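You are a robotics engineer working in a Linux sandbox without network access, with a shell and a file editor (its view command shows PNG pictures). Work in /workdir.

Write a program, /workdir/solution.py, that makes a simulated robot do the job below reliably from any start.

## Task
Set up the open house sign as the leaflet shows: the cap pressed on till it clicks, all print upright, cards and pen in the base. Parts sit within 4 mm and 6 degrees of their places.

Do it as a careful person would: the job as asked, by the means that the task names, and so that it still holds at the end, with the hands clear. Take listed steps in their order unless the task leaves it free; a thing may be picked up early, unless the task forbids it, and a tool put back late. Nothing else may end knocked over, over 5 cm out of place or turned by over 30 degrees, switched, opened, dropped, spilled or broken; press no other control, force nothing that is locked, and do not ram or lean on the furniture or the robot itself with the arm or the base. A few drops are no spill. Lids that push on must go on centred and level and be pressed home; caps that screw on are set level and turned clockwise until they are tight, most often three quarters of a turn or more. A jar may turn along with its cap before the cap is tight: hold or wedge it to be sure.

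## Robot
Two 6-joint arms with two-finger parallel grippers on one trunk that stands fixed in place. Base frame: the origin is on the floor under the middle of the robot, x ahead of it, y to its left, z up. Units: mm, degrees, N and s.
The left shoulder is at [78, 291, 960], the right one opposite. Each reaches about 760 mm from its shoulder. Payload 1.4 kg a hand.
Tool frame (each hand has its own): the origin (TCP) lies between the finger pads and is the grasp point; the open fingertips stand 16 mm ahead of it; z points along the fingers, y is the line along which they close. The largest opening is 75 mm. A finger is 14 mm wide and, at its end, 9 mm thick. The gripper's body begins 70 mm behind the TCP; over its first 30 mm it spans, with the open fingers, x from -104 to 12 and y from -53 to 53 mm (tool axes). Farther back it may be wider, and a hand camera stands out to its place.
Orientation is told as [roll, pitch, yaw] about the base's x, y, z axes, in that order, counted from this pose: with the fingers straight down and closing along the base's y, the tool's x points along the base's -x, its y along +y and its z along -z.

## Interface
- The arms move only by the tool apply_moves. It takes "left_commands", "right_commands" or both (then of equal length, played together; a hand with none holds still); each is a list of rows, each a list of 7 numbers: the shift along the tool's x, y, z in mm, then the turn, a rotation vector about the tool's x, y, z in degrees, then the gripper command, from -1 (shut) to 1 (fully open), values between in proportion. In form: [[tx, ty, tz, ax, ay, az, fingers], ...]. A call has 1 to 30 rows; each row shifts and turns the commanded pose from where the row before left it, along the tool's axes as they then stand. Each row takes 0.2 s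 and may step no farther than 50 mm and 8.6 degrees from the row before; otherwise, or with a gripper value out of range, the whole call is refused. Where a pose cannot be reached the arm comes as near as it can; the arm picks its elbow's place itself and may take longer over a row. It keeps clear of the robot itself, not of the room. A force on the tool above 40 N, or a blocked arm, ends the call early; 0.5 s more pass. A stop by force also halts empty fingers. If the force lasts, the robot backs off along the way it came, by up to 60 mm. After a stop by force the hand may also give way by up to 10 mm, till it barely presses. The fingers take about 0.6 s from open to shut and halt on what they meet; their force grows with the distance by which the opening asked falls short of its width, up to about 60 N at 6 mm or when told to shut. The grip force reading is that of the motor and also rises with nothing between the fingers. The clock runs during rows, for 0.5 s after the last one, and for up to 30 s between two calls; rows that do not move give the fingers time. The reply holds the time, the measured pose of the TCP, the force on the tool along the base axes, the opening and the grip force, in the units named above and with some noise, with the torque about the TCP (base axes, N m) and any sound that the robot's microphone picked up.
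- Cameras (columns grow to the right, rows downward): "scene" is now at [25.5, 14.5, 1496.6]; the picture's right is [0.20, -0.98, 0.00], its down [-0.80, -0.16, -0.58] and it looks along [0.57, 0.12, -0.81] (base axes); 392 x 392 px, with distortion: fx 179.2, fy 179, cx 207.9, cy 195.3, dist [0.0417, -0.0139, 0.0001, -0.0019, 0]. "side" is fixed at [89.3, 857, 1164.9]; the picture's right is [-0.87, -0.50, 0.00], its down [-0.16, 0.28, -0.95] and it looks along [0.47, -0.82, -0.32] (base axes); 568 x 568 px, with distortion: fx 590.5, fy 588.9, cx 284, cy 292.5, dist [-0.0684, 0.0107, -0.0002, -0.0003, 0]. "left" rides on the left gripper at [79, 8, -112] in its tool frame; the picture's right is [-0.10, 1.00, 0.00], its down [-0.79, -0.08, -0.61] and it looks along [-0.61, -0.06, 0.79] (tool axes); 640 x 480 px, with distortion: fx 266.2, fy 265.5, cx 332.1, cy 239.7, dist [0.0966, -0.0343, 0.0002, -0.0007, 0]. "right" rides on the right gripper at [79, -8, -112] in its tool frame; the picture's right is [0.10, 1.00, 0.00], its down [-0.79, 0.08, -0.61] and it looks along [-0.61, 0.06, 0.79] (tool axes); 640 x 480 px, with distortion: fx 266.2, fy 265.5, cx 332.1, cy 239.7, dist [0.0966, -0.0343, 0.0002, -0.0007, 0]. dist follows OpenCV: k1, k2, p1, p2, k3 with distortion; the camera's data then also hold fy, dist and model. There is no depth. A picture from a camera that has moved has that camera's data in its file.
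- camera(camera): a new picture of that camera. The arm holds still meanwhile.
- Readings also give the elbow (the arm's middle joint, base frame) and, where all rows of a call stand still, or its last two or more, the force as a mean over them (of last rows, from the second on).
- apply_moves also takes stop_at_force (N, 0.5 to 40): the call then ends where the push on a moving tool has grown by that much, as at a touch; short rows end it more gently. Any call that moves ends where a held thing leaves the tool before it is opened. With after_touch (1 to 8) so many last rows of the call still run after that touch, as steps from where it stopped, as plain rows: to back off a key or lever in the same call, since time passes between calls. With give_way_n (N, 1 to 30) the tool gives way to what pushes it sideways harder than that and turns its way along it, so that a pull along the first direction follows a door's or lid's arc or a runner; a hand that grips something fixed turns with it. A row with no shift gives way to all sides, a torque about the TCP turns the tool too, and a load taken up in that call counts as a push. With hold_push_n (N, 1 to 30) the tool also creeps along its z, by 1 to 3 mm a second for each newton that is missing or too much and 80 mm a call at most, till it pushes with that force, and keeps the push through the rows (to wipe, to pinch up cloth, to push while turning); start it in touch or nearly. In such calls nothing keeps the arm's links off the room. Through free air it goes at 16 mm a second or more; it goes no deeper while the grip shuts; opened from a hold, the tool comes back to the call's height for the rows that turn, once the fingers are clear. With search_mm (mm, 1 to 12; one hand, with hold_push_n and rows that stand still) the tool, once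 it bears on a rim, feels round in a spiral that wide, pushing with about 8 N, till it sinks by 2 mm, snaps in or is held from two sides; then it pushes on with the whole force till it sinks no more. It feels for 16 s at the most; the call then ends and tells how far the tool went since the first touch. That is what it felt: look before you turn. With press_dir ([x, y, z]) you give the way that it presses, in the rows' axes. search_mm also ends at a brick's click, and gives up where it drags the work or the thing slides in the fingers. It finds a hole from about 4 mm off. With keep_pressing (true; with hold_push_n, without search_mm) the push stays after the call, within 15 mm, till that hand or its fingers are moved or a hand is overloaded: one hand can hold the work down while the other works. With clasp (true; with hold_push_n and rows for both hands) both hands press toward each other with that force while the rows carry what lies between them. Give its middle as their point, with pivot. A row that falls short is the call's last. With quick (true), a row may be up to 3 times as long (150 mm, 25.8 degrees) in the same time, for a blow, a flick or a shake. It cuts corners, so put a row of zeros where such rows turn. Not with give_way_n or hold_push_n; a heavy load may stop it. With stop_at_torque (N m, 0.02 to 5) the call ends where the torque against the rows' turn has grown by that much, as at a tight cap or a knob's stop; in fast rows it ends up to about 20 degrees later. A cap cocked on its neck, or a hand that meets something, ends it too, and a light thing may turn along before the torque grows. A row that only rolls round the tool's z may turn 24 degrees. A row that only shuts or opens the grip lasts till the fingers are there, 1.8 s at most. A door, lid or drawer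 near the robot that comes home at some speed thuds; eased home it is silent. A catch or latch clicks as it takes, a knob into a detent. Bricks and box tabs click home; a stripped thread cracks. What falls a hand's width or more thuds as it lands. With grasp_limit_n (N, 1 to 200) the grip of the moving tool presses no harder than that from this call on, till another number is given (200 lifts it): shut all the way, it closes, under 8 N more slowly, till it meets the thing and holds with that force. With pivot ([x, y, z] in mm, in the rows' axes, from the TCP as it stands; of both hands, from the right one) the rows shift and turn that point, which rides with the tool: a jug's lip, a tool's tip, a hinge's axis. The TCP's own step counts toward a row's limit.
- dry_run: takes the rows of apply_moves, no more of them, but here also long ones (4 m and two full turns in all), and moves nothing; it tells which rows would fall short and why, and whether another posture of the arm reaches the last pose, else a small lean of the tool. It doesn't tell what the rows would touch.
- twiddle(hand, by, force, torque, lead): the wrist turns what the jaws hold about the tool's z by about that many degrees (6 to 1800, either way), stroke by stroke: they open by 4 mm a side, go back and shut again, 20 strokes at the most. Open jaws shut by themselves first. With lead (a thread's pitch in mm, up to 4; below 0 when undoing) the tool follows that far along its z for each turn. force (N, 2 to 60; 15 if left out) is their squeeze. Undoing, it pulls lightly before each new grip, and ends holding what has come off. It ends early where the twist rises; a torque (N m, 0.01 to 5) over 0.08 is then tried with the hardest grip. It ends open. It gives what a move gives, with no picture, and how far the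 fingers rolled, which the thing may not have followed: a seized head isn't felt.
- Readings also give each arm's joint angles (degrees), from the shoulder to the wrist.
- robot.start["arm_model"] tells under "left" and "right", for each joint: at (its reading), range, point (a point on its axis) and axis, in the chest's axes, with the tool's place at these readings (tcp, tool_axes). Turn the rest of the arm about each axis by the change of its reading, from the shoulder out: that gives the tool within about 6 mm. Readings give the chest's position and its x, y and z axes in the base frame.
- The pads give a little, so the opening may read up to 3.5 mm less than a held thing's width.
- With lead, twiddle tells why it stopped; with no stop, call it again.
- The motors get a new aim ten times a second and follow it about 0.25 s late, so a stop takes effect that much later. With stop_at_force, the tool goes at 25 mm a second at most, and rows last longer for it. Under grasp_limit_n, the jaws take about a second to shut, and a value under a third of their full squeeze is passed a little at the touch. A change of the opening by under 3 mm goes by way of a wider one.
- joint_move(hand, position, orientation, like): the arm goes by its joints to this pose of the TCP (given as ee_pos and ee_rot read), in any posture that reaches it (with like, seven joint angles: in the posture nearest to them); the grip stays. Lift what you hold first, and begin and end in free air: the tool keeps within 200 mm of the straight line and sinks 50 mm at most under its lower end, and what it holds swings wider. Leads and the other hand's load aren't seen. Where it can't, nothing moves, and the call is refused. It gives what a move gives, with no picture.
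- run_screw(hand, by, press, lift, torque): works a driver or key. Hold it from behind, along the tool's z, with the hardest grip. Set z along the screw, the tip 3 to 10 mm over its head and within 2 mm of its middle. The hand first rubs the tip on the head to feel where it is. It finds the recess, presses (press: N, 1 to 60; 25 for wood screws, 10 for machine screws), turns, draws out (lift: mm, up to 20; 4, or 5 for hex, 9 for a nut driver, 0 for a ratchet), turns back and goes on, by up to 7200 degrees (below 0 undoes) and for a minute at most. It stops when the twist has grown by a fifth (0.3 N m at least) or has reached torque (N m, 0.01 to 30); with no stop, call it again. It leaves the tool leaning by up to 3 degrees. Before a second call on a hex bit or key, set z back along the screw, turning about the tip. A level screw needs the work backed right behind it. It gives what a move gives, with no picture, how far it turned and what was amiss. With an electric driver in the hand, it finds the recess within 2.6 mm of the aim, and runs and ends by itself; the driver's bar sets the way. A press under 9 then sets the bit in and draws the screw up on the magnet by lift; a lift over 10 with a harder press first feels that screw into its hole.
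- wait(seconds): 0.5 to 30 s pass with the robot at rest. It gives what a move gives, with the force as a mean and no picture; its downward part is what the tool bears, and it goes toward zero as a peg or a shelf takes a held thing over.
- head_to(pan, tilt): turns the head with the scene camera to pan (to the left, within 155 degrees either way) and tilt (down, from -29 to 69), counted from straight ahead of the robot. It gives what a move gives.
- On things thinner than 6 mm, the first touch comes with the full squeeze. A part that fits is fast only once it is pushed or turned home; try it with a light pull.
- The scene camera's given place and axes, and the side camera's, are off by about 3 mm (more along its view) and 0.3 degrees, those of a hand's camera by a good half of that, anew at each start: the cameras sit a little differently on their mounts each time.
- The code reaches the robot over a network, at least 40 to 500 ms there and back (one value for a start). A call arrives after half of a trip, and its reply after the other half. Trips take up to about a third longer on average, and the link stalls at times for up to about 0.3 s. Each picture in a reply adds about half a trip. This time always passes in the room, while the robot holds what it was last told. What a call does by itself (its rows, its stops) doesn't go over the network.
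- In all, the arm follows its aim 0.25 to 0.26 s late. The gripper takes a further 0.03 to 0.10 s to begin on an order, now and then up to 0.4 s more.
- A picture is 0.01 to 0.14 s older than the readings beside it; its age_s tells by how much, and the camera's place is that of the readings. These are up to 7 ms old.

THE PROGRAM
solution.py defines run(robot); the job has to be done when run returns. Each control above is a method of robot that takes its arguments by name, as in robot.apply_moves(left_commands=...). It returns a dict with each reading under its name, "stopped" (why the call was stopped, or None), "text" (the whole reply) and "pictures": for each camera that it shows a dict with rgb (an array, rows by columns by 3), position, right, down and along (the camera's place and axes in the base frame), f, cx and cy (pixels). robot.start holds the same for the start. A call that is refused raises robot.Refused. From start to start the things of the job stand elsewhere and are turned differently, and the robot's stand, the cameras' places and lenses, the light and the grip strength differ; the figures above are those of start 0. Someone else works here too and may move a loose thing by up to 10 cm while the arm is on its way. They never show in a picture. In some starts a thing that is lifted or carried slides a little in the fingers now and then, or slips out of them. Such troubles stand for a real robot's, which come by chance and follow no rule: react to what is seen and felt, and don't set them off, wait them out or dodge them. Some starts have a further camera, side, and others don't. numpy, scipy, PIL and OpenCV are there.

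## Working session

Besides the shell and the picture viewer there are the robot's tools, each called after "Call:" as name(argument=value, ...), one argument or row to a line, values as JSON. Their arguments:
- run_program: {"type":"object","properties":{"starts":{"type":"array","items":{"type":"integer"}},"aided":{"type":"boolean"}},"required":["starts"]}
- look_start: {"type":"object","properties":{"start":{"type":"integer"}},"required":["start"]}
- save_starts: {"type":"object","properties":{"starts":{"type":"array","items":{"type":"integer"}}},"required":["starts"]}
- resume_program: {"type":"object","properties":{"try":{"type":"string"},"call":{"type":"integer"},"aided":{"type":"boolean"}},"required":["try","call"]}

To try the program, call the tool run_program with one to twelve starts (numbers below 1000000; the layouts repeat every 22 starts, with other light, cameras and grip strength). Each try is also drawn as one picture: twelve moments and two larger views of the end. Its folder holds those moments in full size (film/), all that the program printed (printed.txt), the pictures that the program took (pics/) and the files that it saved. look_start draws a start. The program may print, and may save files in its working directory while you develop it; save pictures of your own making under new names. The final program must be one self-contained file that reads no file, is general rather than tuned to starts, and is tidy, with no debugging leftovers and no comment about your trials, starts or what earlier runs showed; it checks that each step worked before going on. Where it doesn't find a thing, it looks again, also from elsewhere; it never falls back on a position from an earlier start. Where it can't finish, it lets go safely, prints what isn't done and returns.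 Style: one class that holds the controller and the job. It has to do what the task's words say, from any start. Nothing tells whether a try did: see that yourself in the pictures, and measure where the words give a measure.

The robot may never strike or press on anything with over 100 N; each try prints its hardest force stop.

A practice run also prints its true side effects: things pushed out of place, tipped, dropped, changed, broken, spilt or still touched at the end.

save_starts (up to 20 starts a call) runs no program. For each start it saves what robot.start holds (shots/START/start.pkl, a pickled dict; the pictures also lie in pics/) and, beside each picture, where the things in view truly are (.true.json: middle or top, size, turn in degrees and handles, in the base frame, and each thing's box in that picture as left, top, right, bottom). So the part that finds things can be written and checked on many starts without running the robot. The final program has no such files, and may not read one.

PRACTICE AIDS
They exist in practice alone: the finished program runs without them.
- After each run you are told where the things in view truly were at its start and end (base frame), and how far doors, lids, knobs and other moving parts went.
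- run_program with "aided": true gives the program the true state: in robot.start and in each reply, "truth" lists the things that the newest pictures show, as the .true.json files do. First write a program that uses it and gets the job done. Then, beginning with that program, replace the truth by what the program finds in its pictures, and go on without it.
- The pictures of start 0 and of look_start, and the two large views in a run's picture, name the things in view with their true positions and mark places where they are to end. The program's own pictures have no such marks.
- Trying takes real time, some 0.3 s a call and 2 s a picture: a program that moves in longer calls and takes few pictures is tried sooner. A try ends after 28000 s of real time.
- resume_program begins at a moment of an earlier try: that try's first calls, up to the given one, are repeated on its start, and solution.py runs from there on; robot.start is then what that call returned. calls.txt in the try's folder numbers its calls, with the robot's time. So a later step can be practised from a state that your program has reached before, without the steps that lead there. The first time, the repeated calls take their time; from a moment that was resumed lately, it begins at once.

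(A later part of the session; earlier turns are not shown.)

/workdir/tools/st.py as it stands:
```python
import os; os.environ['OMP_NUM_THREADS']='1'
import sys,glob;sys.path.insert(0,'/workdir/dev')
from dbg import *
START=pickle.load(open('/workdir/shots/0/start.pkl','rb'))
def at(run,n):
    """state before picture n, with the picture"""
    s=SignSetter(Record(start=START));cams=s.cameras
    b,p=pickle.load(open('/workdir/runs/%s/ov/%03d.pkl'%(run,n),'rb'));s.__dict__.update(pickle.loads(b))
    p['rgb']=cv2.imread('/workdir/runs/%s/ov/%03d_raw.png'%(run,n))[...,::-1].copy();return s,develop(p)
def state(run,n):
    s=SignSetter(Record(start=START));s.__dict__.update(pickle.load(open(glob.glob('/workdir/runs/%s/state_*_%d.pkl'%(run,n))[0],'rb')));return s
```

```bash
cd /workdir; cat src/e_class.py | sed -n 1,330p
```

```text
class Setback(Exception):
    """A step did not work out."""


class SignSetter:
    def __init__(self, robot):
        self.robot = robot
        self.rng = np.random.default_rng(1)
        self.q, self.aim, self.width = {}, {}, {}
        self.opening = dict.fromkeys(HANDS, OPEN)
        self.trail = {hand: np.array([[0, -.2, -.2, 0, 0, 0]] * 2) for hand in HANDS}
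        self.pose, self.held_by, self.just_seen, self.unsure = {}, {}, set(), set(HANDS)
        self.table_colours, self.cameras = {}, {}
        self.sign, self.clicked, self.once_joined, self.lost_at = ['base'], False, set(), {}
        self.area = self.at_hand = self.grasp = None
        self.blame = {(name, hand): 0 * grasps.cost for name, grasps in GRASPS.items() for hand in HANDS}
        self.mishaps, self.meetings = collections.Counter(), collections.defaultdict(list)
        self.keep_out, self.clutter = np.vstack([SURROUNDINGS, UNSEEN]), []
        self.start_filter()
        self.read(robot.start)
        for hand in HANDS:
            self.register(hand, robot.start['pictures'][hand])

    # ------------------------------------------------------------ the estimate

    def start_filter(self):
        """The state holds the errors of each arm and camera, and a small twist for each thing."""
        bend = np.radians([[0] * 6, [.03, .05, .05, .3, .15, .15], [.12, 0, 0, .03, .17, .12]])
        bend_spread = np.radians([[2] * 6, [.02, .03, .03, .15, .12, .1], [.05] * 6])
        self.wobble = spread(.4, .1)
        priors = {('scene', 'lens'): (0, spread((3, 3, 5), .35))}
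        for hand in HANDS:
            priors.update({(hand, 'joints'): (bend.ravel(), bend_spread.ravel()), (hand, 'stand'): (0, spread(9, .8)),
                           (hand, 'tool'): (0, spread(1, .4)), (hand, 'wobble'): (0, self.wobble),
                           (hand, 'lens'): (0, spread((1.2, 1.2, 2), .2))})
        priors.update({name: (0, np.zeros(6)) for name in SHAPES})
        ends = np.cumsum([len(sigma) for _, sigma in priors.values()])
        self.slot = {key: slice(end - len(priors[key][1]), end) for key, end in zip(priors, ends)}
        self.state = np.concatenate([mean + 0 * sigma for mean, sigma in priors.values()])
        self.covariance = np.diag(np.concatenate([sigma ** 2 for _, sigma in priors.values()]))

    def error(self, *key):
        return self.state[self.slot[key]]

    def mounts(self, hand):
        """The errors before and after the arm's joints, as poses."""
        return (shift(SHOULDER[hand]) @ motion(self.error(hand, 'stand')) @ shift(-SHOULDER[hand]),
                motion(self.error(hand, 'tool') + self.error(hand, 'wobble')))

    def loads(self, hand, q, lag):
        """What bends the joints beyond their readings: a constant, the torque and the play."""
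        tool, points, axes = chain(hand, q)
        weight = gravity_torque(points, axes, tool)
        play = -np.clip(lag / (FRICTION[0] + FRICTION[1] * abs(weight)), -1, 1)
        return np.stack(np.broadcast_arrays(1, weight - STIFFNESS * np.radians(lag), play), -2)

    def bend(self, hand, q, lag):
        return np.degrees((self.loads(hand, q, lag) * self.error(hand, 'joints').reshape(3, 6)).sum(-2))

    def lag(self, hand):
        return self.aim[hand] - self.q[hand]

    def true_chain(self, hand, q=None):
        """Like chain, for where the arm truly is at these readings or at the present ones."""
        q = self.q[hand] if q is None else q
        stand, mount = self.mounts(hand)
        tool, points, axes = chain(hand, q + self.bend(hand, self.q[hand], self.lag(hand)))
        return stand @ tool @ mount, carry(stand, points), axes @ stand[:3, :3].T

    def tool(self, hand):
        return self.true_chain(hand)[0]

    def joints_for(self, hand, tools, exact=False):
        """Readings that put the tool truly at these poses, and the room left to the joints' limits."""
        stand, mount = self.mounts(hand)
        bent, stretch = solve_joints(hand, inverse(stand) @ tools @ inverse(mount))
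        q = bent - self.bend(hand, self.q[hand], self.lag(hand))
        if exact:
            q = bent - self.bend(hand, q, self.lag(hand))
        return q, np.minimum(np.minimum(q - LIMITS[:, 0], LIMITS[:, 1] - q).min(-1), stretch / 2)

    def where(self, name):
        return self.tool(self.held_by[name]) @ self.pose[name] if name in self.held_by else self.pose[name]

    def things(self, *but):
        return {name: self.where(name) for name in self.pose if name not in but}

    def with_borne(self, name):
        """The thing and the parts of the sign that it bears."""
        return [name] + [each for each in self.sign if name in lineage(each)[1:]]

    def load_of(self, hand):
        return next((name for name, holder in self.held_by.items() if holder == hand), None)

    def sensitivity(self, hand, key, pose):
        """The twist, in the base frame, per state of the thing at pose that rides on this hand, if any."""
        rates = np.zeros((6, len(self.state)))
        rates[:, self.slot[key]] = adjoint(pose)
        if hand in HANDS:
            tool, points, axes = self.true_chain(hand)
            screws = np.vstack([np.cross(points, axes).T, axes.T])
            rates[:, self.slot[hand, 'joints']] = np.hstack([screws * load for load in
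                                                             self.loads(hand, self.q[hand], self.lag(hand))])
            rates[:, self.slot[hand, 'stand']] = adjoint(shift(SHOULDER[hand]))
            rates[:, self.slot[hand, 'tool']] = rates[:, self.slot[hand, 'wobble']] = adjoint(tool)
        return rates

    def loosen(self, names, about, sigma):
        """These things may have moved as one, by so much in the axes of the pose about."""
        root = np.zeros((len(self.state), 6))
        for name in names:
            root[self.slot[name]] = adjoint(inverse(self.where(name)) @ about) * sigma
        self.covariance += root @ root.T

    def middle(self, name):
        return shift(carry(self.where(name), SHAPES[name].centre))

    def put(self, name, pose, sigma, hand=None):
        """Starts afresh on a thing: on the table, or at this pose in a hand."""
        self.pose[name] = pose
        self.held_by.pop(name, None)
        if hand:
            self.held_by[name] = hand
        self.covariance[self.slot[name]] = self.covariance[:, self.slot[name]] = 0
        self.loosen([name], self.tool(hand) @ shift(8 * Z) if hand else self.middle(name), sigma)

    def relabel(self, name, symmetry):
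        """Takes another of a symmetric part's frames for its own."""
        slot, change = self.slot[name], adjoint(inverse(symmetry))
        self.pose[name] = self.pose[name] @ symmetry
        self.covariance[slot] = change @ self.covariance[slot]
        self.covariance[:, slot] = self.covariance[:, slot] @ change.T

    def doubt(self, name, other, point):
        """The covariance of the twist, about the point, between two things."""
        own, theirs = [self.sensitivity(self.held_by.get(each), each, self.where(each)) for each in (name, other)]
        rates = adjoint(shift(-point)) @ (own - theirs)
        return rates @ self.covariance @ rates.T

    def vagueness(self, name, covariance):
        """How great this doubt of a part is, beside what its join tolerates."""
        weights = np.kron(np.eye(2), self.where('base')[:3, :3].T) / JOINS.get(name, JOINS['post']).tolerance[:, None]
        return np.sqrt(np.trace(weights @ covariance @ weights.T))

    def read(self, reply):
        """Takes in the readings; the tool's pose refines the rounded joint angles."""
        self.reply, self.just_seen = reply, set()
        self.clicked |= any(sound in str(reply.get('heard')) for sound in ('snap', 'click'))
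        for hand in HANDS:
            q = np.delete(reply[hand + '_joint angles'], 2)
            tool = chain(hand, q)[0]
            told = Rotation.from_euler('xyz', reply[hand + '_ee_rot'], degrees=True).as_matrix() @ FINGERS_DOWN
            miss = np.r_[reply[hand + '_ee_pos'] - tool[:3, 3], Rotation.from_matrix(told @ tool[:3, :3].T).as_rotvec()]
            noise = spread(.06, .03)
            rates = np.radians(jacobian(hand, q, tool[:3, 3])) / noise[:, None]
            q = q + np.linalg.solve(rates.T @ rates + np.eye(6) / .03 ** 2, rates.T @ (miss / noise))
            self.adopt(hand, q, self.aim.get(hand, q), reply[hand + '_gripper_width'])

    def adopt(self, hand, q, aim, width):
        """Takes these for the arm's readings; the farther it has moved, the less is known of its wobble."""
        kept, slot = np.exp(-np.linalg.norm(q - self.q.get(hand, q)) / 30), self.slot[hand, 'wobble']
        self.state[slot] *= kept
        self.covariance[slot] *= kept
        self.covariance[:, slot] *= kept
        self.covariance[slot, slot] += np.diag(self.wobble ** 2) * (1 - kept ** 2)
        self.q[hand], self.aim[hand], self.width[hand] = q, aim, width

    def readings(self):
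        return [(hand, self.q[hand], self.aim[hand], self.width[hand]) for hand in HANDS]

    def replay(self, pictures):
        """Goes through the pictures with the readings as they were for each."""
        now = self.readings()
        for picture in pictures + [None]:
            for reading in picture['readings'] if picture else now:
                self.adopt(*reading)
            if picture:
                yield picture

    # ------------------------------------------------------------ seeing

    def register(self, camera, picture):
        """Notes where the picture's camera sits, and the arms' readings."""
        told = frame(np.array(picture['position']), picture['along'], picture['right'])
        mount = inverse(chain(camera, self.q[camera])[0]) @ told if camera in HANDS else told
        self.cameras[camera] = dict(picture, camera=camera, mount=mount, readings=self.readings())
        return self.cameras[camera]

    def snap(self, camera):
        return develop(self.register(camera, self.robot.camera(camera=camera)['pictures'][camera]))

    def lens(self, picture):
        camera = picture['camera']
        mount = picture['mount'] @ motion(self.error(camera, 'lens'))
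        return self.tool(camera) @ mount if camera in HANDS else mount

    def blinds(self, *but, **tools):
        """All the solids that can hide something, with the tools where they are or are said to be."""
        hands = [placed(hand_solids(self.width[hand]), tools.get(hand, self.tool(hand))) for hand in HANDS]
        return np.vstack(hands + [placed(SHAPES[name].solids, pose) for name, pose in self.things(*but).items()])

    def seen_rates(self, picture, name):
        """The twist of a thing, in its own frame and as the picture's camera sees it, per state."""
        camera, pose = picture['camera'], self.where(name)
        return adjoint(inverse(pose)) @ (self.sensitivity(self.held_by.get(name), name, pose)
                                         - self.sensitivity(camera, (camera, 'lens'), self.lens(picture)))

    def correct(self, rates, information, evidence):
        cross = self.covariance @ rates.T
        gain = cross @ np.linalg.inv(np.eye(6) + information @ rates @ cross)
        self.state += gain @ evidence
        self.covariance -= gain @ information @ cross.T
        self.covariance = (self.covariance + self.covariance.T) / 2
        for each in self.pose:
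            self.pose[each] = self.pose[each] @ motion(self.state[self.slot[each]])
            self.state[self.slot[each]] = 0

    def track(self, picture, name, closely=False):
        """Fits one thing and corrects the estimate by it. Returns the fit's quality, 0 if it is out of view.

        It is sought within the estimate's doubt, then a little beyond and, if closely, as if it had slid or been pushed.
        """
        lens, pose, rates = self.lens(picture), self.where(name), self.seen_rates(picture, name)
        blinds, before, trials = self.blinds(name), self.covariance.copy(), []
        for level, slack in enumerate((spread(.01, .01), spread(2, 1.2), spread(0, 0))[:2 + closely]):
            self.loosen([name], self.middle(name), slack)
            if level == 2:
                self.may_have_moved(name, 2.5)
            fit = align(picture, lens, SHAPES[name], pose, rates @ self.covariance @ rates.T, blinds, self.rng)
            if fit is None:
                break
            trials.append((fit.quality - .07 * level * max(70 / fit.count, 1), fit, self.covariance.copy()))
            if trials[-1][0] > (CLEAR_FIT if closely else GOOD_FIT):
                break
        merit, fit, covariance = max(trials, key=lambda trial: trial[0], default=(0, None, None))
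        self.covariance = covariance if merit > GOOD_FIT else before
        if merit > GOOD_FIT:
            self.correct(rates, fit.information, fit.evidence)
        return merit

    def look(self, camera, *last):
        """Takes a picture and tracks the parts in it, those named last and closely. Returns it, with each fit's quality."""
        picture = self.snap(camera)
        names = [name for name in GRASPS if name in self.pose and name not in last] + list(last)
        picture['quality'] = {name: self.track(picture, name, name in set(last) - self.just_seen) for name in names}
        self.just_seen |= {name for name in last if picture['quality'][name] > CLEAR_FIT}
        if 0 < picture['quality'].get('base', 0) < GOOD_FIT and self.area is not None and 'base' not in self.held_by:
            self.follow_base([picture, self.snap('scene')])
        return picture

    def follow_base(self, pictures):
        """Seeks the base in these pictures; if it has been moved, the step under way is given up."""
        self.prepare(pictures, *self.sign)
        match = self.search('base', pictures, [UPRIGHT])[0]
        mm, degrees = apart(match.pose, self.pose['base'])
        if match.score > FOUND / 2 and match.quality > GOOD_FIT + .08 and 12 < mm < 150 and abs(degrees - 90) > 70:
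            self.accept('base', match, pictures)
            raise Setback('the base has been moved')

    def sees(self, camera, *names):
        """Looks, and tells whether the last thing named is where it is thought to be."""
        return self.look(camera, *names)['quality'][names[-1]] > GOOD_FIT

    def prepare(self, pictures, *but):
        """Notes for each picture its camera's pose, its colours and what the known things hide in it."""
        for picture in self.replay(pictures):
            lens = picture['lens'] = self.lens(picture)
            rows, columns = picture['rgb'].shape[:2]
            grid = np.stack(np.meshgrid(np.arange(2, columns, 4), np.arange(2, rows, 4)), -1)
            lines = sight_lines(picture, lens, grid)
            floor, top = [lens[:3, 3] + lines * ((height - lens[2, 3]) / np.minimum(lines[:, 2:], -.05))
                          for height in (TABLE - 8, BASE_TOP + 3)]
            picture['solids'] = self.blinds(*but)
            for key, ends, solids in (('hands', floor, self.blinds(*self.pose)), ('tall', top, picture['solids']),
                                      ('known', floor, picture['solids'])):
                known = hidden(lens[:3, 3], ends, solids)
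                picture[key] = cv2.resize(np.uint8(known).reshape(grid.shape[:2]), (columns, rows)) > 0
            if 'maps' not in picture:
                bare = (abs(floor[:, 0] - 440) < 150) & (abs(floor[:, 1] - 130) < 330) & ~known
                bare &= picture['rgb'][2::4, 2::4].max(2).ravel() < 250
                colours = self.table_colours.setdefault(picture['camera'], [])
                colours += list(picture['colour'][2::4, 2::4].reshape(-1, 3)[bare][::5])
                picture['maps'] = colour_maps(picture, np.median(colours or picture['colour'].reshape(-1, 3), 0))

    @staticmethod
    def stand_under(name, pose, rest):
        """The stand that a part in this rest sits in, if any, with its pose."""
        return {STANDS[name][0]: pose @ STANDS[name][1]} if name in STANDS and rest is AS_LAID_OUT[name] else {}

    def search(self, name, pictures, rests, fallen=False):
        """The best match in the prepared pictures for a thing that lies in one of the rests, and its best rival.

        What has fallen may also lie propped on something; such a match has no rest.
        """
        model = SHAPES[name]
        candidates = [c for rest in rests for c in likely_poses(
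            pictures, model, rest, FACING.get(name, 180) if rest is AS_LAID_OUT[name] else 180, self.rng)]
        candidates = sorted(candidates, key=lambda c: -c.score)[:6]
        candidates += [propped_pose(pictures, model, c.pose, self.rng) for c in candidates[:4 * fallen]]
        for c in candidates:
            fits, stand = [], self.stand_under(name, c.pose, c.rest)
            sigma, likelihood = (spread(4, 4), .85) if c.rest is None else (spread((4, 4, 2), (1, 1, 3)), 1)
            for picture in sorted(pictures, key=lambda p: -colour_score([p], model, c.pose[None])[0])[:4]:
                root = adjoint(inverse(c.pose) @ shift(carry(c.pose, model.centre))) * sigma
                solids = np.vstack([picture['solids']] + [placed(SHAPES[key].solids, at) for key, at in stand.items()])
                fit = align(picture, picture['lens'], model, c.pose, root @ root.T, solids, self.rng)
                fits += [fit] if fit else []
            counts = np.array([min(fit.count, 80) for fit in fits])
            merits = counts * np.array([fit.quality for fit in fits]) ** 2
            c.quality = max([fit.quality for fit in fits if fit.count > 40], default=0)
            if fits:
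                c.pose = fits[merits.argmax()].pose
                c.score = max(c.score, colour_score(pictures, model, c.pose[None])[0])
            c.score *= likelihood * merits.sum() / (counts.sum() + 12)
            if c.rest is None and any(np.less(apart(level(name, c.pose, shift(TABLE * Z) @ rest), c.pose, model.centre), 4).all()
                                      for rest in rests):
                c.score = 0
        candidates.sort(key=lambda c: -c.score)
        limits = np.linalg.norm(np.ptp(model.corners, axis=0)) / 2, 90 if name in ('post', 'pen') else 180
        elsewhere = [c for c in candidates if np.greater(apart(c.pose, candidates[0].pose, model.centre), limits).any()]
        return candidates[0], (elsewhere + [Record(score=0, pose=candidates[0].pose)])[0]

    def calibrate(self, camera, pictures):
        """Ties the camera to the base, at the pose that the pictures agree on. Returns whether it did."""
        fresh = [picture for picture in pictures if 'base' not in picture]
        self.prepare(fresh, 'base')
        for picture in fresh:
            picture['base'] = self.search('base', [picture], [UPRIGHT])[0]
        pictures = sorted(pictures, key=lambda picture: -picture['base'].score)
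        poses = np.reshape([picture['base'].pose for picture in pictures], (-1, 4, 4))
```

```bash
cd /workdir; cat tools/s.sh; grep -n "panel" runs/039_start361/log.txt | cut -c1-220 | tail -70
```

```text
#!/bin/sh
# short summary of runs
for r in "$@"; do echo "== $r"; grep -a "FOUND\|PLACE\|TAKE\|LAY\|SETBACK\|inserted\|CHECK\|REPLY\|END\|Error\|File \|DONE\|DROP\|DRAG\|GIVE\|WRIGGLE\|INPLACE\|dragged" /workdir/runs/$r/log.txt | grep -v "heard: snap" | cut -c1-210 | tail -${N:-60}; done
18:[23] find panel 0.46(662,-215,813 yaw -91) 0.00(662,-215,813 yaw -91)
19:[23] tracked panel 1.00
222:[221] TAKE panel right 7
223:[224] look right panel 0.86[-1.6 -3.1  0.9] ~ 
224:[226] look right panel 0.86[-1.3 -2.7  0.9] ~ 
225:[228] look right panel 0.83[-1.2 -2.7  1. ] ~ 
227:[231] look right panel 0.85[-0.9 -2.6  1.6] ~ 
229:[231] SAVED took_panel
230:[231] INSERT panel
231:[234] DROP panel carry [ 656.4 -172.1  862.6]
234:[236] SETBACK panel the held thing left the tool ['bring', 'bring', 'insert', 'insert', 'carry_to', 'travel', 'glide', 'drop']
246:[256] find panel 0.35p(660,-174,822 yaw -75) 0.00(735,-191,743 yaw -82)
247:[256] tracked panel 0.94
248:[256] TAKE panel right 9
250:[260] look right panel 0.81[-1.4 -2.4  0.9] ~ arm 0.84
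251:[262] look right panel 0.90[-1.1 -2.   0.9] ~ arm 0.79
252:[264] look right panel 0.83[-0.8 -1.8  0.9] ~ arm 0.89
255:[268] look right panel 0.89[-1.2 -1.3  2. ] ~ arm 0.88
257:[268] SAVED took_panel
258:[268] INSERT panel
261:[273] look right panel 0.86[-0.6 -2.3  1.7] ~ pos 0.93 arm 0.67 cap 0.73
263:[275] look left arm 0.58[ 0.3 -1.6  1.1] panel 0.65[-2.4 -1.3  1.5] ~ cap 0.53
265:[277] look right arm 0.71[-0.4 -0.8 -0.2] panel 0.69[-0.1 -1.5  1.1] ~ pos 0.96 cap 0.71
267:[278] look left arm 0.60[-2.8 -0.7 -0.6] panel 0.55[-0.1 -1.5  0.1] ~ cap 0.64
270:[281] look right arm 0.67[-0.4 -0.7  0.4] panel 0.75[ 0.1 -0.5  0.7] ~ pos 0.89 cap 0.61
272:[282] look left arm 0.59[-2.8 -0.8  0.5] panel 0.58[ 0.1 -1.5  0.7] ~ cap 0.69
275:[285] look right arm 0.69[-0.4 -0.5  0.8] panel 0.75[-0.4 -0.7  2. ] ~ pos 0.84 cap 0.58
277:[286] look left arm 0.64[-2.8 -0.8  0.7] panel 0.57[-0.4 -0.7  2. ] ~ cap 0.69
279:[287] push panel F -1 along 15.5 [-1.5 -0.2 -0.6] [ 0.2 -0.9 -1.8] lag [ 0.3  1.4 -1.5  0.3  0.9  1.1]
280:[288] push panel F -1 along 9.6 [-0.2 -0.1 -0.5] [ 2.6 -0.3 -1.6] lag [ 0.3  1.7 -1.6 -2.5 -0.9  0.9]
281:[289] push panel F -1 along 5.9 [-0.8 -0.1 -0.3] [-0.5 -0.1 -0.2] lag [ 0.3  1.6 -2.5  1.6 -1.2 -0.9]
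282:[290] push panel F -1 along 4.1 [ 0.6 -0.2 -0.8] [-1.  -0.6 -2.3] lag [ 0.4  1.6 -1.8  0.6  0.8  0.8]
283:[291] push panel F 0 along 1.3 [ 1.1 -0.2 -0.7] [-1.5 -1.5 -5. ] lag [ 0.7  1.6 -1.7  0.5  0.8  0.6]
284:[292] look right arm 0.68[-0.2 -1.   0.9] panel 0.74[ 0.1 -1.8  1.3] ~ pos 0.98 cap 0.61
286:[293] look left arm 0.66[-3.1 -0.8  0.8] panel 0.58[ 0.9 -2.9 -0.8] ~ bas 0.64 cap 0.73
289:[296] look right panel 0.72[-0.2 -2.1  1.6] ~ pos 0.96 arm 0.69
290:[297] look left panel 0.57[-0.3 -1.9  1.5] ~ bas 0.92 arm 0.62 cap 0.82 car 0.92
291:[297] inserted panel TRUE [ 3.  -4.2 -1.8] yaw -7 tilt 1 [ 4.6 -7.2  2.   0.4 -2.2 -6.9]
292:[297] DONE panel real 830 sim 742
293:[297] SAVED done_panel
```

```bash
cd /workdir; sed -n 330,659p src/e_class.py
```

```text
        poses = np.reshape([picture['base'].pose for picture in pictures], (-1, 4, 4))
        mm, degrees = apart(poses[:, None], poses)
        scores = np.array([picture['base'].score for picture in pictures])
        agreeing = max((mm < 70) & (degrees < 15), key=scores.dot, default=[])
        own = [picture for picture in itertools.compress(pictures, agreeing) if picture['camera'] == camera]
        if not own or scores @ agreeing < FOUND:
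            return False
        if 'base' not in self.pose:
            self.put('base', level('base', own[0]['base'].pose, shift(TABLE * Z)), spread((40, 40, .2), (.05, .05, 5)))
        for picture in self.replay(own[:1]):
            seen = inverse(self.pose['base']) @ self.lens(picture) @ inverse(picture['lens']) @ picture['base'].pose
            information = np.diag(spread(4, 2) ** -2)
            self.correct(self.seen_rates(picture, 'base'), information, information @ twist_of(seen))
        return max(self.track(picture, 'base') for picture in self.replay(own)) > GOOD_FIT

    def accept(self, name, match, pictures):
        """Starts to track a thing that was found, with its stand and with what it bears. Returns its best fit's quality."""
        pose = match.pose if match.rest is None else level(name, match.pose, shift(TABLE * Z) @ match.rest)
        if name == 'base' and pose[:3, 0] @ self.pose.get(name, pose)[:3, 0] < 0:
            pose = pose @ turn(Z, 180)
        stand = self.stand_under(name, pose, match.rest)
        borne = {each: pose @ inverse(self.pose[name]) @ self.pose[each] for each in self.with_borne(name)[1:]}
        steady = match.rest is AS_LAID_OUT[name] and not stand and name != 'leaflet'
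        self.put(name, pose, spread(*(.3, .2) if steady else (3, 3) if match.rest is None else (1, 1.5)))
        for each, at in (stand | borne).items():
            self.put(each, at, spread(1, .5))
        self.loosen([name, *stand, *borne], self.middle(name), spread((4, 4, 0), (0, 0, 2)))
        quality = max((self.track(picture, name) for picture in self.replay(pictures)), default=0)
        if name in DARK_MARKS and not stand:
            self.prepare(pictures, name)
            if print_upside_down(pictures, SHAPES[name], self.pose[name], DARK_MARKS[name]):
                self.relabel(name, shift(2 * SHAPES[name].centre) @ turn(Y, 180))
        return quality

    # ------------------------------------------------------------ moving

    def take_over(self):
        """Makes unsure commanded poses known by commanding the present ones, wherever the robot accepts that."""
        for hand in sorted(self.unsure):
            q = self.q[hand] + self.weight_aim(hand, self.q[hand])
            tool = chain(hand, q)[0]
            rot = Rotation.from_matrix(tool[:3, :3] @ FINGERS_DOWN).as_euler('xyz', degrees=True)
            with contextlib.suppress(self.robot.Refused):
                reply = self.robot.joint_move(hand=hand, position=tool[:3, 3].tolist(), orientation=rot.tolist(),
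                                              like=np.insert(q, 2, 0).tolist())
                self.aim[hand] = q
                self.unsure.remove(hand)
                self.read(reply)

    def send(self, hand, aims):
        """Commands these joint angles, one row each or more where a step is too long."""
        steps = [self.aim[hand]]
        for aim in np.clip(aims, LIMITS[:, 0] + .3, LIMITS[:, 1] - .3):
            mm, degrees = apart(chain(hand, steps[-1])[0], chain(hand, aim)[0])
            steps += list(np.linspace(steps[-1], aim, int(max(mm / 40, degrees / 7)) + 2)[1:])
        tools = chain(hand, np.array(steps))[0]
        rows = [(twist_of(step) / spread(1, 1)).tolist() + [2 * self.opening[hand] / OPEN - 1]
                for step in inverse(tools[:-1]) @ tools[1:]]
        for first in range(0, len(rows), 30):
            reply = self.robot.apply_moves(**{hand + '_commands': rows[first:first + 30]})
            self.aim[hand] = steps[min(first + 30, len(rows))]
            self.read(reply)
            if reply['stopped'] or 'short' in reply['text']:
                self.aim[hand] = self.q[hand]
                self.unsure |= set(HANDS) if reply['stopped'] else {hand}
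                self.take_over()
                raise Setback(reply['stopped'] or 'the arm fell short')

    def weight_aim(self, hand, q):
        """The degrees of aim that bear the weight of what the hand holds."""
        name = self.load_of(hand)
        if name is None:
            return 0 * q
        tool, points, axes = chain(hand, q)
        lever = carry(tool @ self.pose[name], SHAPES[name].centre)[..., None, :] - points
        return np.degrees((np.cross(lever, Z) * axes).sum(-1) * WEIGHT[name] / 1000 / STIFFNESS)

    def force_aim(self, hand, point, force):
        """The degrees of aim that make the hand push with this force at a point."""
        return np.degrees(force @ jacobian(hand, self.q[hand], point)[:3] / 1000 / STIFFNESS)

    def band(self, hand, q):
        """How far the joints lag behind their aim as they slide backwards, and forwards."""
        tool, points, axes = chain(hand, q)
        width = FRICTION[0] + FRICTION[1] * abs(gravity_torque(points, axes, tool))
        return self.trail[hand] + self.weight_aim(hand, q) + (-width, width)

    def drive(self, hand, path, learn=True, extra=0):
        """Leads the joints along the path, aiming ahead by their friction."""
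        start = anchor = self.q[hand]
        low, high = self.band(hand, start)
        side, aims = np.clip((self.lag(hand) - low) / (high - low), 0, 1), []
        for q in path:
            moving = abs(q - anchor) > .1
            side, anchor = np.where(moving, q > anchor, side), np.where(moving, q, anchor)
            low, high = self.band(hand, q)
            aims.append(q + low + side * (high - low) + extra)
        self.send(hand, aims + aims[-1:] * 2)
        if learn:
            surprise = np.clip(path[-1] - self.q[hand], -.8, .8) * (np.ptp(np.vstack([start, path]), axis=0) > 1)
            self.trail[hand] += surprise * (.04 + .08 * np.array([1 - side, side]))

    def glide(self, hand, goal):
        """Goes straight in joint space, starting and ending gently."""
        self.take_over()
        start = self.q[hand]
        mm, degrees = apart(chain(hand, start)[0], chain(hand, goal)[0])
        pace = {None: 1., 'base': .45}.get(self.load_of(hand), .7)
        rows = int(max(mm / 28, degrees / 5, abs(goal - start).max() / 5) / pace) + 2
        share = np.interp(np.arange(1, rows + 1) / rows, (0, .2, .8, 1), (0, .12, .88, 1))
        self.drive(hand, start + (goal - start) * share[:, None])

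    def line(self, hand, goal, step=8.):
        """Joint angles along the straight way of the tool to the goal."""
        start = self.tool(hand)
        way = twist_of(inverse(start) @ goal)
        rows = int(max(np.linalg.norm(way[:3]) / step, np.degrees(np.linalg.norm(way[3:])) / 2.5)) + 1
        path, room = self.joints_for(hand, np.array([start @ motion(way * (i + 1) / rows) for i in range(rows)]), True)
        if room.min() < -.5:
            raise Setback('the way is out of reach')
        return path

    def slide(self, hand, goal, step=8., **options):
        self.drive(hand, self.line(hand, goal, step), **options)

    def miss(self, hand, goal, point, tolerance):
        """The twist about a point of the tool's frame that leads to the goal, and the weights to judge it by.

        The tolerance is a pose for its axes and the twist that counts as one along each of them.
        """
        tool, (about, sigma) = self.tool(hand), tolerance
        weights = np.kron(np.eye(2), about[:3, :3].T) / sigma[:, None]
        return weights @ np.r_[carry(goal, point) - carry(tool, point), twist_of(goal @ inverse(tool))[3:]], weights

    def nudge(self, hand, goal, point, tolerance, away, extra=0):
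        """One stroke towards the goal, by only those joints that promise the least error in spite of their jerks.

        A joint whose step is too short to free it first draws back, in the direction away.
        The joints aim farther by extra. Returns by how much they fell short.
        """
        q, (miss, weights) = self.q[hand], self.miss(hand, goal, point, tolerance)
        rates = np.radians(jacobian(hand, q + self.bend(hand, q, self.lag(hand)), carry(self.tool(hand), point)))
        subsets = np.array(list(itertools.product((0, 1), repeat=6)))[1:]
        partial = weights @ rates * subsets[:, None, :]
        steps = np.linalg.solve(np.swapaxes(partial, 1, 2) @ partial + .01 * np.eye(6), (miss @ partial)[..., None])[..., 0]
        best = (((miss - np.einsum('sij,sj->si', partial, steps)) ** 2).sum(1) + ((partial * JERK) ** 2).sum((1, 2))).argmin()
        step, band = steps[best], self.band(hand, q)
        stuck = np.maximum(np.where(step > 0, self.lag(hand) - band[1], band[0] - self.lag(hand)), 0)
        short = (subsets[best] > 0) & (abs(step) < .4 + stuck)
        back = q + short * (step + .8 * np.where(away @ rates[:3] < 0, -1, 1))
        self.drive(hand, [back] * 2 * int(short.any()) + list(np.linspace(back, q + step, 4)[1:]),
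                   learn=False, extra=extra * subsets[best])
        return (q + step - self.q[hand]) * subsets[best]

    def settle(self, hand, goal, point, tolerance, away):
        """Nudges the tool till it is within the tolerance, which widens as the strokes go by."""
        self.take_over()
        extra = np.zeros(6)
        for leeway in np.linspace(.9, 1.9, 12):
            if np.linalg.norm(self.miss(hand, goal, point, tolerance)[0]) < leeway:
                return
            short = self.nudge(hand, goal, point, tolerance, away, extra)
            extra = np.clip(extra + .6 * (short - short.clip(-JERK, JERK) / 2), -URGE, URGE)
        if np.linalg.norm(self.miss(hand, goal, point, tolerance)[0]) > 4.5:
            self.unsure.add(hand)
            self.take_over()
            raise Setback('the hand does not get there')

    def grip(self, hand, opening):
        self.opening[hand] = opening
        with contextlib.suppress(Setback):
            self.send(hand, [self.aim[hand]] * 3)

    # ------------------------------------------------------------ keeping clear

    def gap(self, centres, radii, things):
        """The least distance of each set of balls from the table, the room and these things; clutter may be brushed."""
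        nearest = np.minimum(centres[..., 2] - TABLE, box_distance(centres, self.keep_out))
        for name, pose in things.items():
            nearest = np.minimum(nearest, box_distance(carry(inverse(pose), centres), SHAPES[name].boxes))
        return np.minimum(nearest - radii, np.maximum(box_distance(centres, self.clutter) - radii, 3)).min(-1)

    def body(self, hand, q):
        """Centres and radii of the balls of hand, arm and load, and the wider radii that the other arm keeps clear of."""
        tool, points, axes = self.true_chain(hand, q)
        load = self.load_of(hand)
        groups = [placed_balls(tool, max(self.opening[hand], self.width[hand])), arm_balls(hand, points, axes)]
        if load:
            groups.append((carry(tool @ self.pose[load], SHAPES[load].points), np.zeros(len(SHAPES[load].points))))
        centres, radii = zip(*groups)
        return np.concatenate(centres, -2), np.concatenate(radii), np.concatenate(radii) * 1.55

    def between_arms(self, hand, q, others=None):
        """The least distance of this arm, at joint angles q, from the other, where it is or at each of others."""
        (own, _, own_radii), nearest = self.body(hand, q), np.inf
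        for other_q in [self.q[OTHER[hand]]] if others is None else others:
            theirs, _, their_radii = self.body(OTHER[hand], other_q)
            squares = (own ** 2).sum(-1)[..., None] + (theirs ** 2).sum(-1) - 2 * own @ theirs.T
            nearest = np.minimum(nearest, (np.sqrt(squares.clip(0)) - own_radii[:, None] - their_radii).min((-1, -2)))
        return nearest

    def clearance(self, hand, q, others=None):
        """The least distance of the arm and its load, at joint angles q, from everything else."""
        centres, radii, _ = self.body(hand, q)
        return np.minimum(self.gap(centres, radii, self.things(self.load_of(hand))), self.between_arms(hand, q, others))

    def inland(self, hand, q):
        """How far the hand's load, at joint angles q, is from the border of the usable table."""
        load = self.load_of(hand)
        centre = carry(self.true_chain(hand, q)[0] @ self.pose[load], SHAPES[load].centre)[..., :2]
        return np.minimum(centre - self.area[0], self.area[1] - centre).min(-1)

    def route(self, hand, goal, over_table=False):
        """Joint angles to pass on a free way to the goal, or None. If asked, the load stays low over the table."""
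        start = self.q[hand]
        ends = self.clearance(hand, np.array([start, goal]))
        if ends[1] < -3:
            return None

        def free(a, b):
            q = np.linspace(a, b, int(abs(b - a) @ SWEEP / 2) + 3)
            if over_table and self.inland(hand, q).min() < min(*self.inland(hand, np.array([start, goal])), 50) - 15:
                return False
            near = [min(end, 25) - 2 + (.5 + max(-end, 0) / 4) * abs(q - at) @ SWEEP
                    for end, at in zip(ends, (start, goal))]
            return (self.clearance(hand, q) > np.minimum(np.minimum(*near), 22)).all()

        if free(start, goal):
            return [goal]
        tools = self.true_chain(hand, np.array([start, goal]))[0]
        for lift in (25, 50, 80) * over_table:
            raised, room = self.joints_for(hand, shift(lift * Z) @ tools, True)
            if room.min() > 3 and free(start, raised[0]) and free(*raised) and free(raised[1], goal):
                return [*raised, goal]
        ways = [[start]], [[goal]]
        for side, scatter in zip(itertools.cycle((0, 1)), (18, 18, 8, 8, 35, 35) * 2):
            stems = self.rng.integers(0, len(ways[side]), 300)
            tips, far = np.array([way[-1] for way in ways[side]])[stems], ways[1 - side][0][0]
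            vias = tips + (far - tips) * self.rng.uniform(-.2, 1, (300, 1)) ** 3
            vias += self.rng.normal(size=(300, 6)) * scatter * (.7, 1, 1, 1.5, 1, .5)
            vias = np.clip(vias, LIMITS[:, 0] + (4, 4, 30, 4, 4, 4), LIMITS[:, 1] - 4)
            length = np.linalg.norm(vias - tips, axis=1) + np.linalg.norm(vias - far, axis=1)
            length += np.linalg.norm(tips - ways[side][0][0], axis=1) + 1000 * (self.clearance(hand, vias) < 25)
            if over_table:
                length += 1000 * (self.inland(hand, vias) < 35)
                length += (chain(hand, vias)[0][:, 2, 3] - tools[:, 2, 3].max()).clip(0) / 3
            for i in np.argsort(length)[:25]:
                if length[i] < 1000 and free(tips[i], vias[i]):
                    ways[side].append(ways[side][stems[i]] + [vias[i]])
                    for other in sorted(ways[1 - side], key=lambda way: len(way) + abs(way[-1] - vias[i]) @ SWEEP / 40)[:3]:
                        if free(vias[i], other[-1]):
                            return (ways[side][-1] + other[::-1])[::1 - 2 * side][1:]
        return None

    def way_out(self, hand):
        """Joint angles that lead the arm into the open, hardly nearer to anything than it is; None if none are needed or found."""
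        start, gap = self.q[hand], self.clearance(hand, self.q[hand])
        ways = np.array([[start, start]])
        for _ in range(60 * (gap < 25)):
            ways = ways[self.rng.integers(0, len(ways), 300)]
            tips = ways[:, -1] + .6 * (ways[:, -1] - ways[:, -2]) + self.rng.normal(size=(300, 6)) * .3 / SWEEP ** .5
            tips = np.clip(tips, LIMITS[:, 0] + 1, LIMITS[:, 1] - 1)
            gaps = self.clearance(hand, tips)
            best = [i for i in np.argsort(-gaps - .25 * abs(tips - start) @ SWEEP)[:30] if gaps[i] > min(gap, 10) - 2]
            if not best:
                break
            ways = np.concatenate([ways[best], tips[best, None]], 1)
            if gaps[best[0]] > 32:
                return ways[0, 1:]
        return None

    def wriggle_free(self, hand):
        """Takes a hemmed-in arm into the open, with its fingers as they are. Returns whether it moved."""
        wanted, self.opening[hand] = self.opening[hand], min(self.opening[hand], self.width[hand])
        way = self.way_out(hand)
        if way is not None:
            self.take_over()
            self.drive(hand, ndimage.zoom(way, (2, 1), order=1), learn=False)
        self.opening[hand] = wanted
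        return way is not None

    def travel(self, hand, goal):
        """Goes to these joint angles by a free way, with a look at the sign before it comes near.

        The other hand makes room if it has to.
        """
        loaded = hand in self.held_by.values()
        way = self.route(hand, goal, loaded)
        if (way is None or self.between_arms(hand, goal) < 70) and self.park(OTHER[hand]):
            way = self.route(hand, goal, loaded)
        way = way or self.route(hand, goal)
        if way is None and (self.wriggle_free(hand) or self.park(hand)):
            way = self.route(hand, goal, loaded) or self.route(hand, goal)
        if way is None:
            raise Setback('no free way')
        end = chain(hand, goal)[0]
        wary = self.sign[1:] and np.linalg.norm((end - self.pose['base'])[:2, 3]) < 250
        for q in way:
            leg = np.linspace(self.q[hand], q, 30)
            close = apart(chain(hand, leg)[0], end)[0] < 110
            if wary and close[-1]:
                wary = False
                if close.argmax() > 7:
                    self.glide(hand, leg[close.argmax()])
                if not self.look(hand)['quality']['base']:
                    self.look('scene')
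            self.glide(hand, q)

    def go_to_one(self, hand, goals):
        """Goes to the first of these joint angles to which there is a free way. Returns whether there was one."""
        def first_way():
            return next(filter(None, (self.route(hand, q) for q in goals)), [])

        way = first_way()
        with contextlib.suppress(Setback):
            if not way and self.wriggle_free(hand):
                way = first_way()
            for via in way:
                self.glide(hand, via)
        return bool(way)

    def park(self, hand):
        """Takes the hand aside, if it is empty; if it is hemmed in, the other goes first. Returns whether one moved."""
        def goes(each):
            return not self.load_of(each) and self.go_to_one(each, [PARKED])

        if self.load_of(hand) or abs(self.q[hand] - PARKED).max() < 5:
            return False
        return goes(hand) or goes(OTHER[hand]) | goes(hand)
```

```bash
cd /workdir; cat dev/dbg.py; cat tools/ov.py; grep -a -h "inserted" runs/03[0-9]_start*/log.txt | awk '{print $3}' | sort | uniq -c
```

```text
import sys,pickle,time,os
sys.path.insert(0,'/workdir/dev')
from core import *
import core
np.set_printoptions(precision=1,suppress=True,linewidth=200)
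NAMES={'sign base':('base',[0,0,19]),'sign post':('post',[0,0,127.5]),'sign arm':('arm',[82.5,-6,23]),'post cap':('cap',[0,0,18]),'sign panel':('panel',[0,0,69]),'open house strip':('strip',[0,0,21]),'business card pack':('cards',[0,0,25.5]),'pen':('pen',[0,0,67])}
def yaw(M): return np.degrees(np.arctan2(M[1,0],M[0,0]))
def overlay(s,p,lens=None,sc=1):
    im=cv2.resize(p['rgb'][...,::-1],None,fx=sc,fy=sc,interpolation=cv2.INTER_CUBIC).copy()
    lens=s.lens(p) if lens is None else lens
    for n,M in s.things().items():
        if not len(SHAPES[n].edges): continue
        e=edge_samples(p,lens,SHAPES[n],M,s.blinds(n))
        if not len(e.pixels): continue
        o,c=edge_offsets(p,e,1.5)
        for u,g in zip(e.pixels,(c>0)&(abs(o)<.7)):
            x,y=np.rint((u+.5)*sc-.5).astype(int); im[y,x]=(0,255,0) if g else (255,0,255)
            if sc>1: im[y:y+2,x:x+2]=im[y,x]
    return im[::-1,::-1] if p['camera']!='scene' else im
class Link:
    def __init__(s,r,log): s.r=r;s.n=0;s.log=log;s.start=r.start;s.Refused=getattr(r,'Refused',Exception);s.truth={};s.t=0;s.take(r.start)
    def take(s,x):
        for t in x.get('truth') or []:
            if t['name'] in NAMES: s.truth[NAMES[t['name']][0]]=dict(t,n=s.n)
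        s.t=x.get('time_s',s.t)
    def __getattr__(s,k):
        f=getattr(s.r,k)
        def g(**kw):
            s.n+=1;x=f(**kw);s.take(x)
            odd=[l for l in x['text'].split('\n') if 'allow a turn' not in l and not l.split(':')[0].startswith(('left_','right_','time_s','chest','head pan','truth','stops so far')) and l.strip()] if k!='camera' else []
            if odd or x.get('stopped'): s.log('REPLY',k,x.get('stopped'),[l[:200] for l in odd[:3]],x.get('heard'))
            return x
        return g
class Debug(SignSetter):
    def __init__(s,robot):
        s.file=open('log.txt','w');s.t0=time.time();s.cpu=time.process_time();os.makedirs('ov',exist_ok=True);s.robot=None
        super().__init__(Link(robot,s.log))
    def log(s,*a):
        print('[%d]'%(s.robot.n if s.robot else 0),*a,file=s.file,flush=True)
    def snapshot(s): return {k:v for k,v in s.__dict__.items() if k not in('robot','file','t0','cpu','before','cameras')}|{'cameras':{c:{k:(v if k!='rgb' else np.broadcast_to(np.uint8(0),v.shape)[...,:0]) for k,v in p.items() if k not in('light','colour','distance','maps','known','burnt','solids')} for c,p in s.cameras.items()}}
    def save(s,tag): pickle.dump(s.snapshot(),open('state_%s_%d.pkl'%(tag,s.robot.n),'wb'));s.log('SAVED',tag)
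    def load(s,path): s.__dict__.update(pickle.load(open(path,'rb')));s.robot.n=int(path[:-4].split('_')[-1]);s.blame={k:v if len(v)==len(GRASPS[k[0]].cost) else 0*GRASPS[k[0]].cost for k,v in s.blame.items()}
    def retrail(s): s.trail={hand: np.array([[0, -.2, -.2, 0, 0, 0]] * 2) for hand in HANDS}
    def versus(s,n):
        t=s.robot.truth.get(n)
        if not t or n not in s.pose or t['n']<s.robot.n: return ''
        c=[v[1] for v in NAMES.values() if v[0]==n][0];M=s.where(n)
        return str(carry(M,c)-t['centre'])
    def true_rel(s,n):
        T=s.robot.truth
        if n not in T or 'base' not in T: return ''
        B=true_pose(T['base'])[1];c=[v[1] for v in NAMES.values() if v[0]==n][0];M=np.eye(4);k=n
        while k!='base': M=JOINS[k].seat@M;k=JOINS[k].on
        return 'TRUE %s yaw %d tilt %s'%(carry(inverse(B),T[n]['centre'])-carry(M,c),T[n]['yaw']-T['base']['yaw'],T[n]['tilt'])
    def snap(s,camera):
        s.before=pickle.dumps(s.snapshot_light());p=super().snap(camera)
        pickle.dump((s.before,{k:v for k,v in p.items() if k not in('light','colour','distance','rgb','burnt')}),open('ov/%03d.pkl'%s.robot.n,'wb'))
        cv2.imwrite('ov/%03d_raw.png'%s.robot.n,p['rgb'][...,::-1]);return p
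    def snapshot_light(s): return {k:v for k,v in s.snapshot().items() if k not in('before','reply')}
    def look(s,camera,*last):
        p=super().look(camera,*last)
        s.log('look',camera,' '.join('%s %.2f%s'%(n,q,s.versus(n)) for n,q in p['quality'].items() if n in last),'~',' '.join('%s %.2f'%(n[:3],q) for n,q in p['quality'].items() if q and n not in last))
        if len(last)==2 and last[1] in s.held_by:
            j=JOINS[last[1]];a,c=s.offset(last[1],j.let_go);s.log('   offset %.1f'%a,c,np.degrees(twist_of(inverse(s.where(j.on)@j.let_go)@s.where(last[1]))[3:]),'doubt %.2f'%s.vagueness(last[1],s.doubt(last[1],j.on,carry(s.where(last[1]),j.mouth))))
        return p
    def search(s,name,*a):
        c=super().search(name,*a)
        s.log('find',name,' '.join('%.2f%s(%d,%d,%d yaw %d)'%(x.score,'p'*(getattr(x,'rest',0) is None),*carry(x.pose,SHAPES[name].centre),yaw(x.pose)) for x in c));return c
    def accept(s,name,*a):
        q=super().accept(name,*a);s.log('tracked',name,'%.2f'%q);return q
    def offset(s,name,pose):
        r=super().offset(name,pose);f=sys._getframe(1)
        if f.f_code.co_name=='push_home' and 'goal' in f.f_locals: s.note_push(name,f.f_locals['force'])
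        return r
    def work(s):
        try: super().work()
        except Exception as e: s.note_setback(e);raise
    def take_stock(s):
        try: super().take_stock()
        except Exception as e: s.note_setback(e);raise
    def settle(s,hand,goal,point,tol,away):
        n=s.robot.n;super().settle(hand,goal,point,tol,away)
        if s.robot.n>n: s.log('settle',hand,s.robot.n-n,'miss',s.miss(hand,goal,point,tol)[0])
    def note_push(s,name,force):
        h=s.held_by[name];j=JOINS[name];a,c=s.offset(name,j.let_go)
        s.log('push',name,'F',force,'along %.1f'%a,c,np.degrees(twist_of(inverse(s.where(j.on)@j.let_go)@s.where(name))[3:]),'lag',s.lag(h))
    def take(s,name,hand,grasp):
        s.log('TAKE',name,hand,grasp);super().take(name,hand,grasp)
        s.log('in hand',twist_of(inverse(GRASPS[name].grip[grasp])@inverse(s.pose[name]))/spread(1,1),'width',s.width[hand],'lag',s.lag(hand));s.save('took_'+name)
    def drag(s,name,hand,press,way):
        c=SHAPES[name].centre;s.log('DRAG',name,hand,press,(way[0]@PRESSES[name].grip[press])[:3,2],carry(way[0],c),round(yaw(way[0])),'->',carry(way[-1],c),round(yaw(way[-1])));super().drag(name,hand,press,way);s.log('dragged',carry(s.where(name),c),round(yaw(s.where(name))))
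    def wriggle_free(s,hand):
        g=s.clearance(hand,s.q[hand]);r=super().wriggle_free(hand);s.log('WRIGGLE',hand,r,'%.0f -> %.0f'%(g,s.clearance(hand,s.q[hand])));return r
    def shows_in_place(s,name):
        n=s.robot.n;r=super().shows_in_place(name)
        if s.robot.n>n: s.log('INPLACE',name,r,name in s.sign,s.true_rel(name))
        return r
    def lay(s,name,pose):
        s.log('LAY',name,pose[:3,3],round(yaw(pose)));super().lay(name,pose)
    def insert(s,name):
        s.log('INSERT',name);super().insert(name);j=JOINS[name]
        s.log('inserted',name,s.true_rel(name),twist_of(inverse(s.where(j.on)@j.seat)@s.where(name))/spread(1,1))
    def watch(s,hand,name,other,point,others):
        super().watch(hand,name,other,point,others);s.log('watch',hand,'from',(s.tool(hand)@s.cameras[hand]['mount'])[:3,3]-point,'doubt %.2f'%s.vagueness(name,s.doubt(name,other,point)))
    def grip(s,hand,opening):
        super().grip(hand,opening);s.log('grip',hand,opening,'->',s.width[hand],s.reply[hand+'_grasp_force'])
    def route(s,hand,goal,over=False):
        t=time.time();w=super().route(hand,goal,over)
        if w is None or time.time()-t>2: s.log('route',hand,over,w and len(w),'%.1fs'%(time.time()-t))
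        return w
    def note_setback(s,e):
        import traceback
        s.log('SETBACK',s.at_hand,e,[f.name for f in traceback.extract_tb(e.__traceback__)][1:]);s.save('setback')
        if not isinstance(e,Setback): s.log('Error',traceback.format_exc())
    def find_everything(s):
        super().find_everything();s.log('FOUND',*[n[:3]+s.versus_any(n) for n in GRASPS],np.array(s.clutter).round().tolist());s.save('found')
    def versus_any(s,n):
        t=s.robot.truth.get(n)
        return str((carry(s.where(n),[v[1] for v in NAMES.values() if v[0]==n][0])-t['centre']).round()) if t else ''
    def better_places(s):
        P=super().better_places();s.log('PLACE',s.where('base')[:2,3],round(yaw(s.where('base'))),'%.0f'%s.outlook(s.where('base')),*[x for p in P for x in ('->',p[:2,3],round(yaw(p)),'%.0f'%s.outlook(p))]);return P
    def place_base(s):
        super().place_base();s.log('DONE base');s.save('done_base')
    def bring(s,name):
        super().bring(name);s.log('DONE',name,'real %.0f sim %.0f'%(time.time()-s.t0,s.robot.t));s.save('done_'+name)
    def check(s,name):
        super().check(name);j=JOINS[name];s.log('CHECK',name,s.true_rel(name),twist_of(inverse(s.where(j.on)@j.seat)@s.where(name))/spread(1,1))
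    def end(s): import resource;s.log('END real %.0f cpu %.0f sim %.0f rss %d MB'%(time.time()-s.t0,time.process_time()-s.cpu,s.robot.t,resource.getrusage(0).ru_maxrss/1024))
def true_pose(t):
    n,c=NAMES[t['name']];M=turn(Z,float(t['yaw']))@AS_LAID_OUT[n]
    return n,shift(np.r_[(t['centre']-carry(M,c))[:2],TABLE])@M
def place_by_truth(s,truth):
    for t in truth:
        if t['name'] in NAMES:
            n,M=true_pose(t)
            s.put(n,M,spread((8,8,.8),(1.5,1.5,2)) if n in STANDS else spread((8,8,.2),(.05,.05,2)))
            if n in STANDS: s.pose[STANDS[n][0]]=M@STANDS[n][1]
def go_on(s):
    keep=s.take_over;left=[1]
    def skip():
        if left[0]: left[0]-=1
        else: keep()
    s.take_over=skip;s.run()
Debug.go_on=go_on
_snap=Debug.snapshot
Debug.snapshot=lambda s:{k:v for k,v in _snap(s).items() if k!='take_over'}
class Dropper(Debug):
    """lets each listed part fall once: at its first lift, on its first carry or over its place"""
    DROPS=['panel','strip','pen'];PHASES=['lift','carry','insert']
    def due(s,name,phase):
        done=s.__dict__.setdefault('dropped',[]);k=int(s.robot.start['left_ee_pos'][0]*10)
        return name in s.DROPS and name not in done and s.PHASES[(k+s.DROPS.index(name))%len(s.PHASES)]==phase
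    def drop(s,name,phase):
        hand=s.held_by[name];s.dropped.append(name);s.mishaps[name]=0
        s.log('DROP',name,phase,carry(s.where(name),SHAPES[name].centre))
        s.grip(hand,min(s.width[hand]+25,OPEN));s.grip(hand,0);s.take_over()
        raise Setback('the held thing left the tool')
    def take(s,name,hand,grasp):
        super().take(name,hand,grasp)
        if s.due(name,'lift'): s.drop(name,'lift')
    def compare(s,name,*cameras):
        super().compare(name,*cameras)
        if s.due(name,'insert'): s.drop(name,'insert')
    def glide(s,hand,goal):
        name=s.load_of(hand)
        if s.due(name,'carry') and abs(goal-s.q[hand]).max()>12:
            r=np.random.default_rng(s.robot.n)
            super().glide(hand,s.q[hand]+(goal-s.q[hand])*r.uniform(.2,.9));s.drop(name,'carry')
        super().glide(hand,goal)
    def run(s):
        s.take_over();skipped=[];stock=False
        again=s.find_again;s.find_again=lambda n,P:None if n in skipped else again(n,P)
        for attempt in range(40):
            try:
                if stock and s.area is not None: SignSetter.take_stock(s)
                if s.area is None: s.find_everything()
                if s.sign==['base'] and s.held_by.keys()<={'base'}: s.at_hand='base';s.place_base()
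                for name in JOINS:
                    if name not in s.sign and name not in skipped: s.at_hand=name;s.bring(name)
                break
            except Exception as e:
                s.note_setback(e);s.mishaps[s.at_hand]+=1;stock=True
                stuck=any(w in str(e) for w in ('no way','not to be found'));s.stuck=s.__dict__.get('stuck',0)+1 if stuck else 0
                if (s.mishaps[s.at_hand]>6 or s.stuck>2 or s.stuck>1 and 'found' in str(e)) and s.at_hand in s.DROPS:
                    s.log('GIVE UP',s.at_hand);skipped.append(s.at_hand);s.stuck=0
                    if s.at_hand in s.held_by:
                        with contextlib.suppress(Setback,s.robot.Refused): s.set_aside(s.at_hand)
                        s.held_by.pop(s.at_hand,None) and s.pose.pop(s.at_hand)
                    stock=False
                    for h in HANDS:
                        with contextlib.suppress(Setback,s.robot.Refused): s.withdraw(h)
        s.finish()
Debug.snapshot=lambda s:{k:v for k,v in _snap(s).items() if k not in('take_over','find_again')}
def recover(s,until):
    """resume after a setback; stop when the part is in"""
    again=SignSetter.find_again;Debug.find_again=lambda s,n,P:again(s,n,P) if n!='cap' or until=='cap' else None
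    s.unsure=set(HANDS);s.take_over()
    for attempt in range(6):
        try:
            s.take_stock();s.bring(until);return
        except (Setback,s.robot.Refused) as e: s.note_setback(e);s.mishaps[s.at_hand]+=1
Debug.recover=recover
import sys;sys.path.insert(0,'/workdir/tools')
from st import *
# ov.py run cols calls... : whole pictures with the model's edges
run,cols=sys.argv[1],int(sys.argv[2]);t=[];W=1280//cols
for n in map(int,sys.argv[3:]):
    s,p=at(run,n)
    for k in GRASPS:
        if k in s.pose: s.track(p,k)
    im=cv2.resize(np.ascontiguousarray(overlay(s,p,sc=2 if cols==1 else 1)),(W,W*3//4),interpolation=cv2.INTER_AREA);cv2.putText(im,'%d %s'%(n,p['camera']),(4,18),0,.6,(0,255,255),2);t.append(im)
while len(t)%cols: t.append(t[0]*0)
cv2.imwrite('/workdir/view/a.png',np.vstack([np.hstack(t[i:i+cols]) for i in range(0,len(t),cols)]))
     42 arm
     36 cap
     28 cards
     32 panel
     24 pen
     42 post
     24 strip
```

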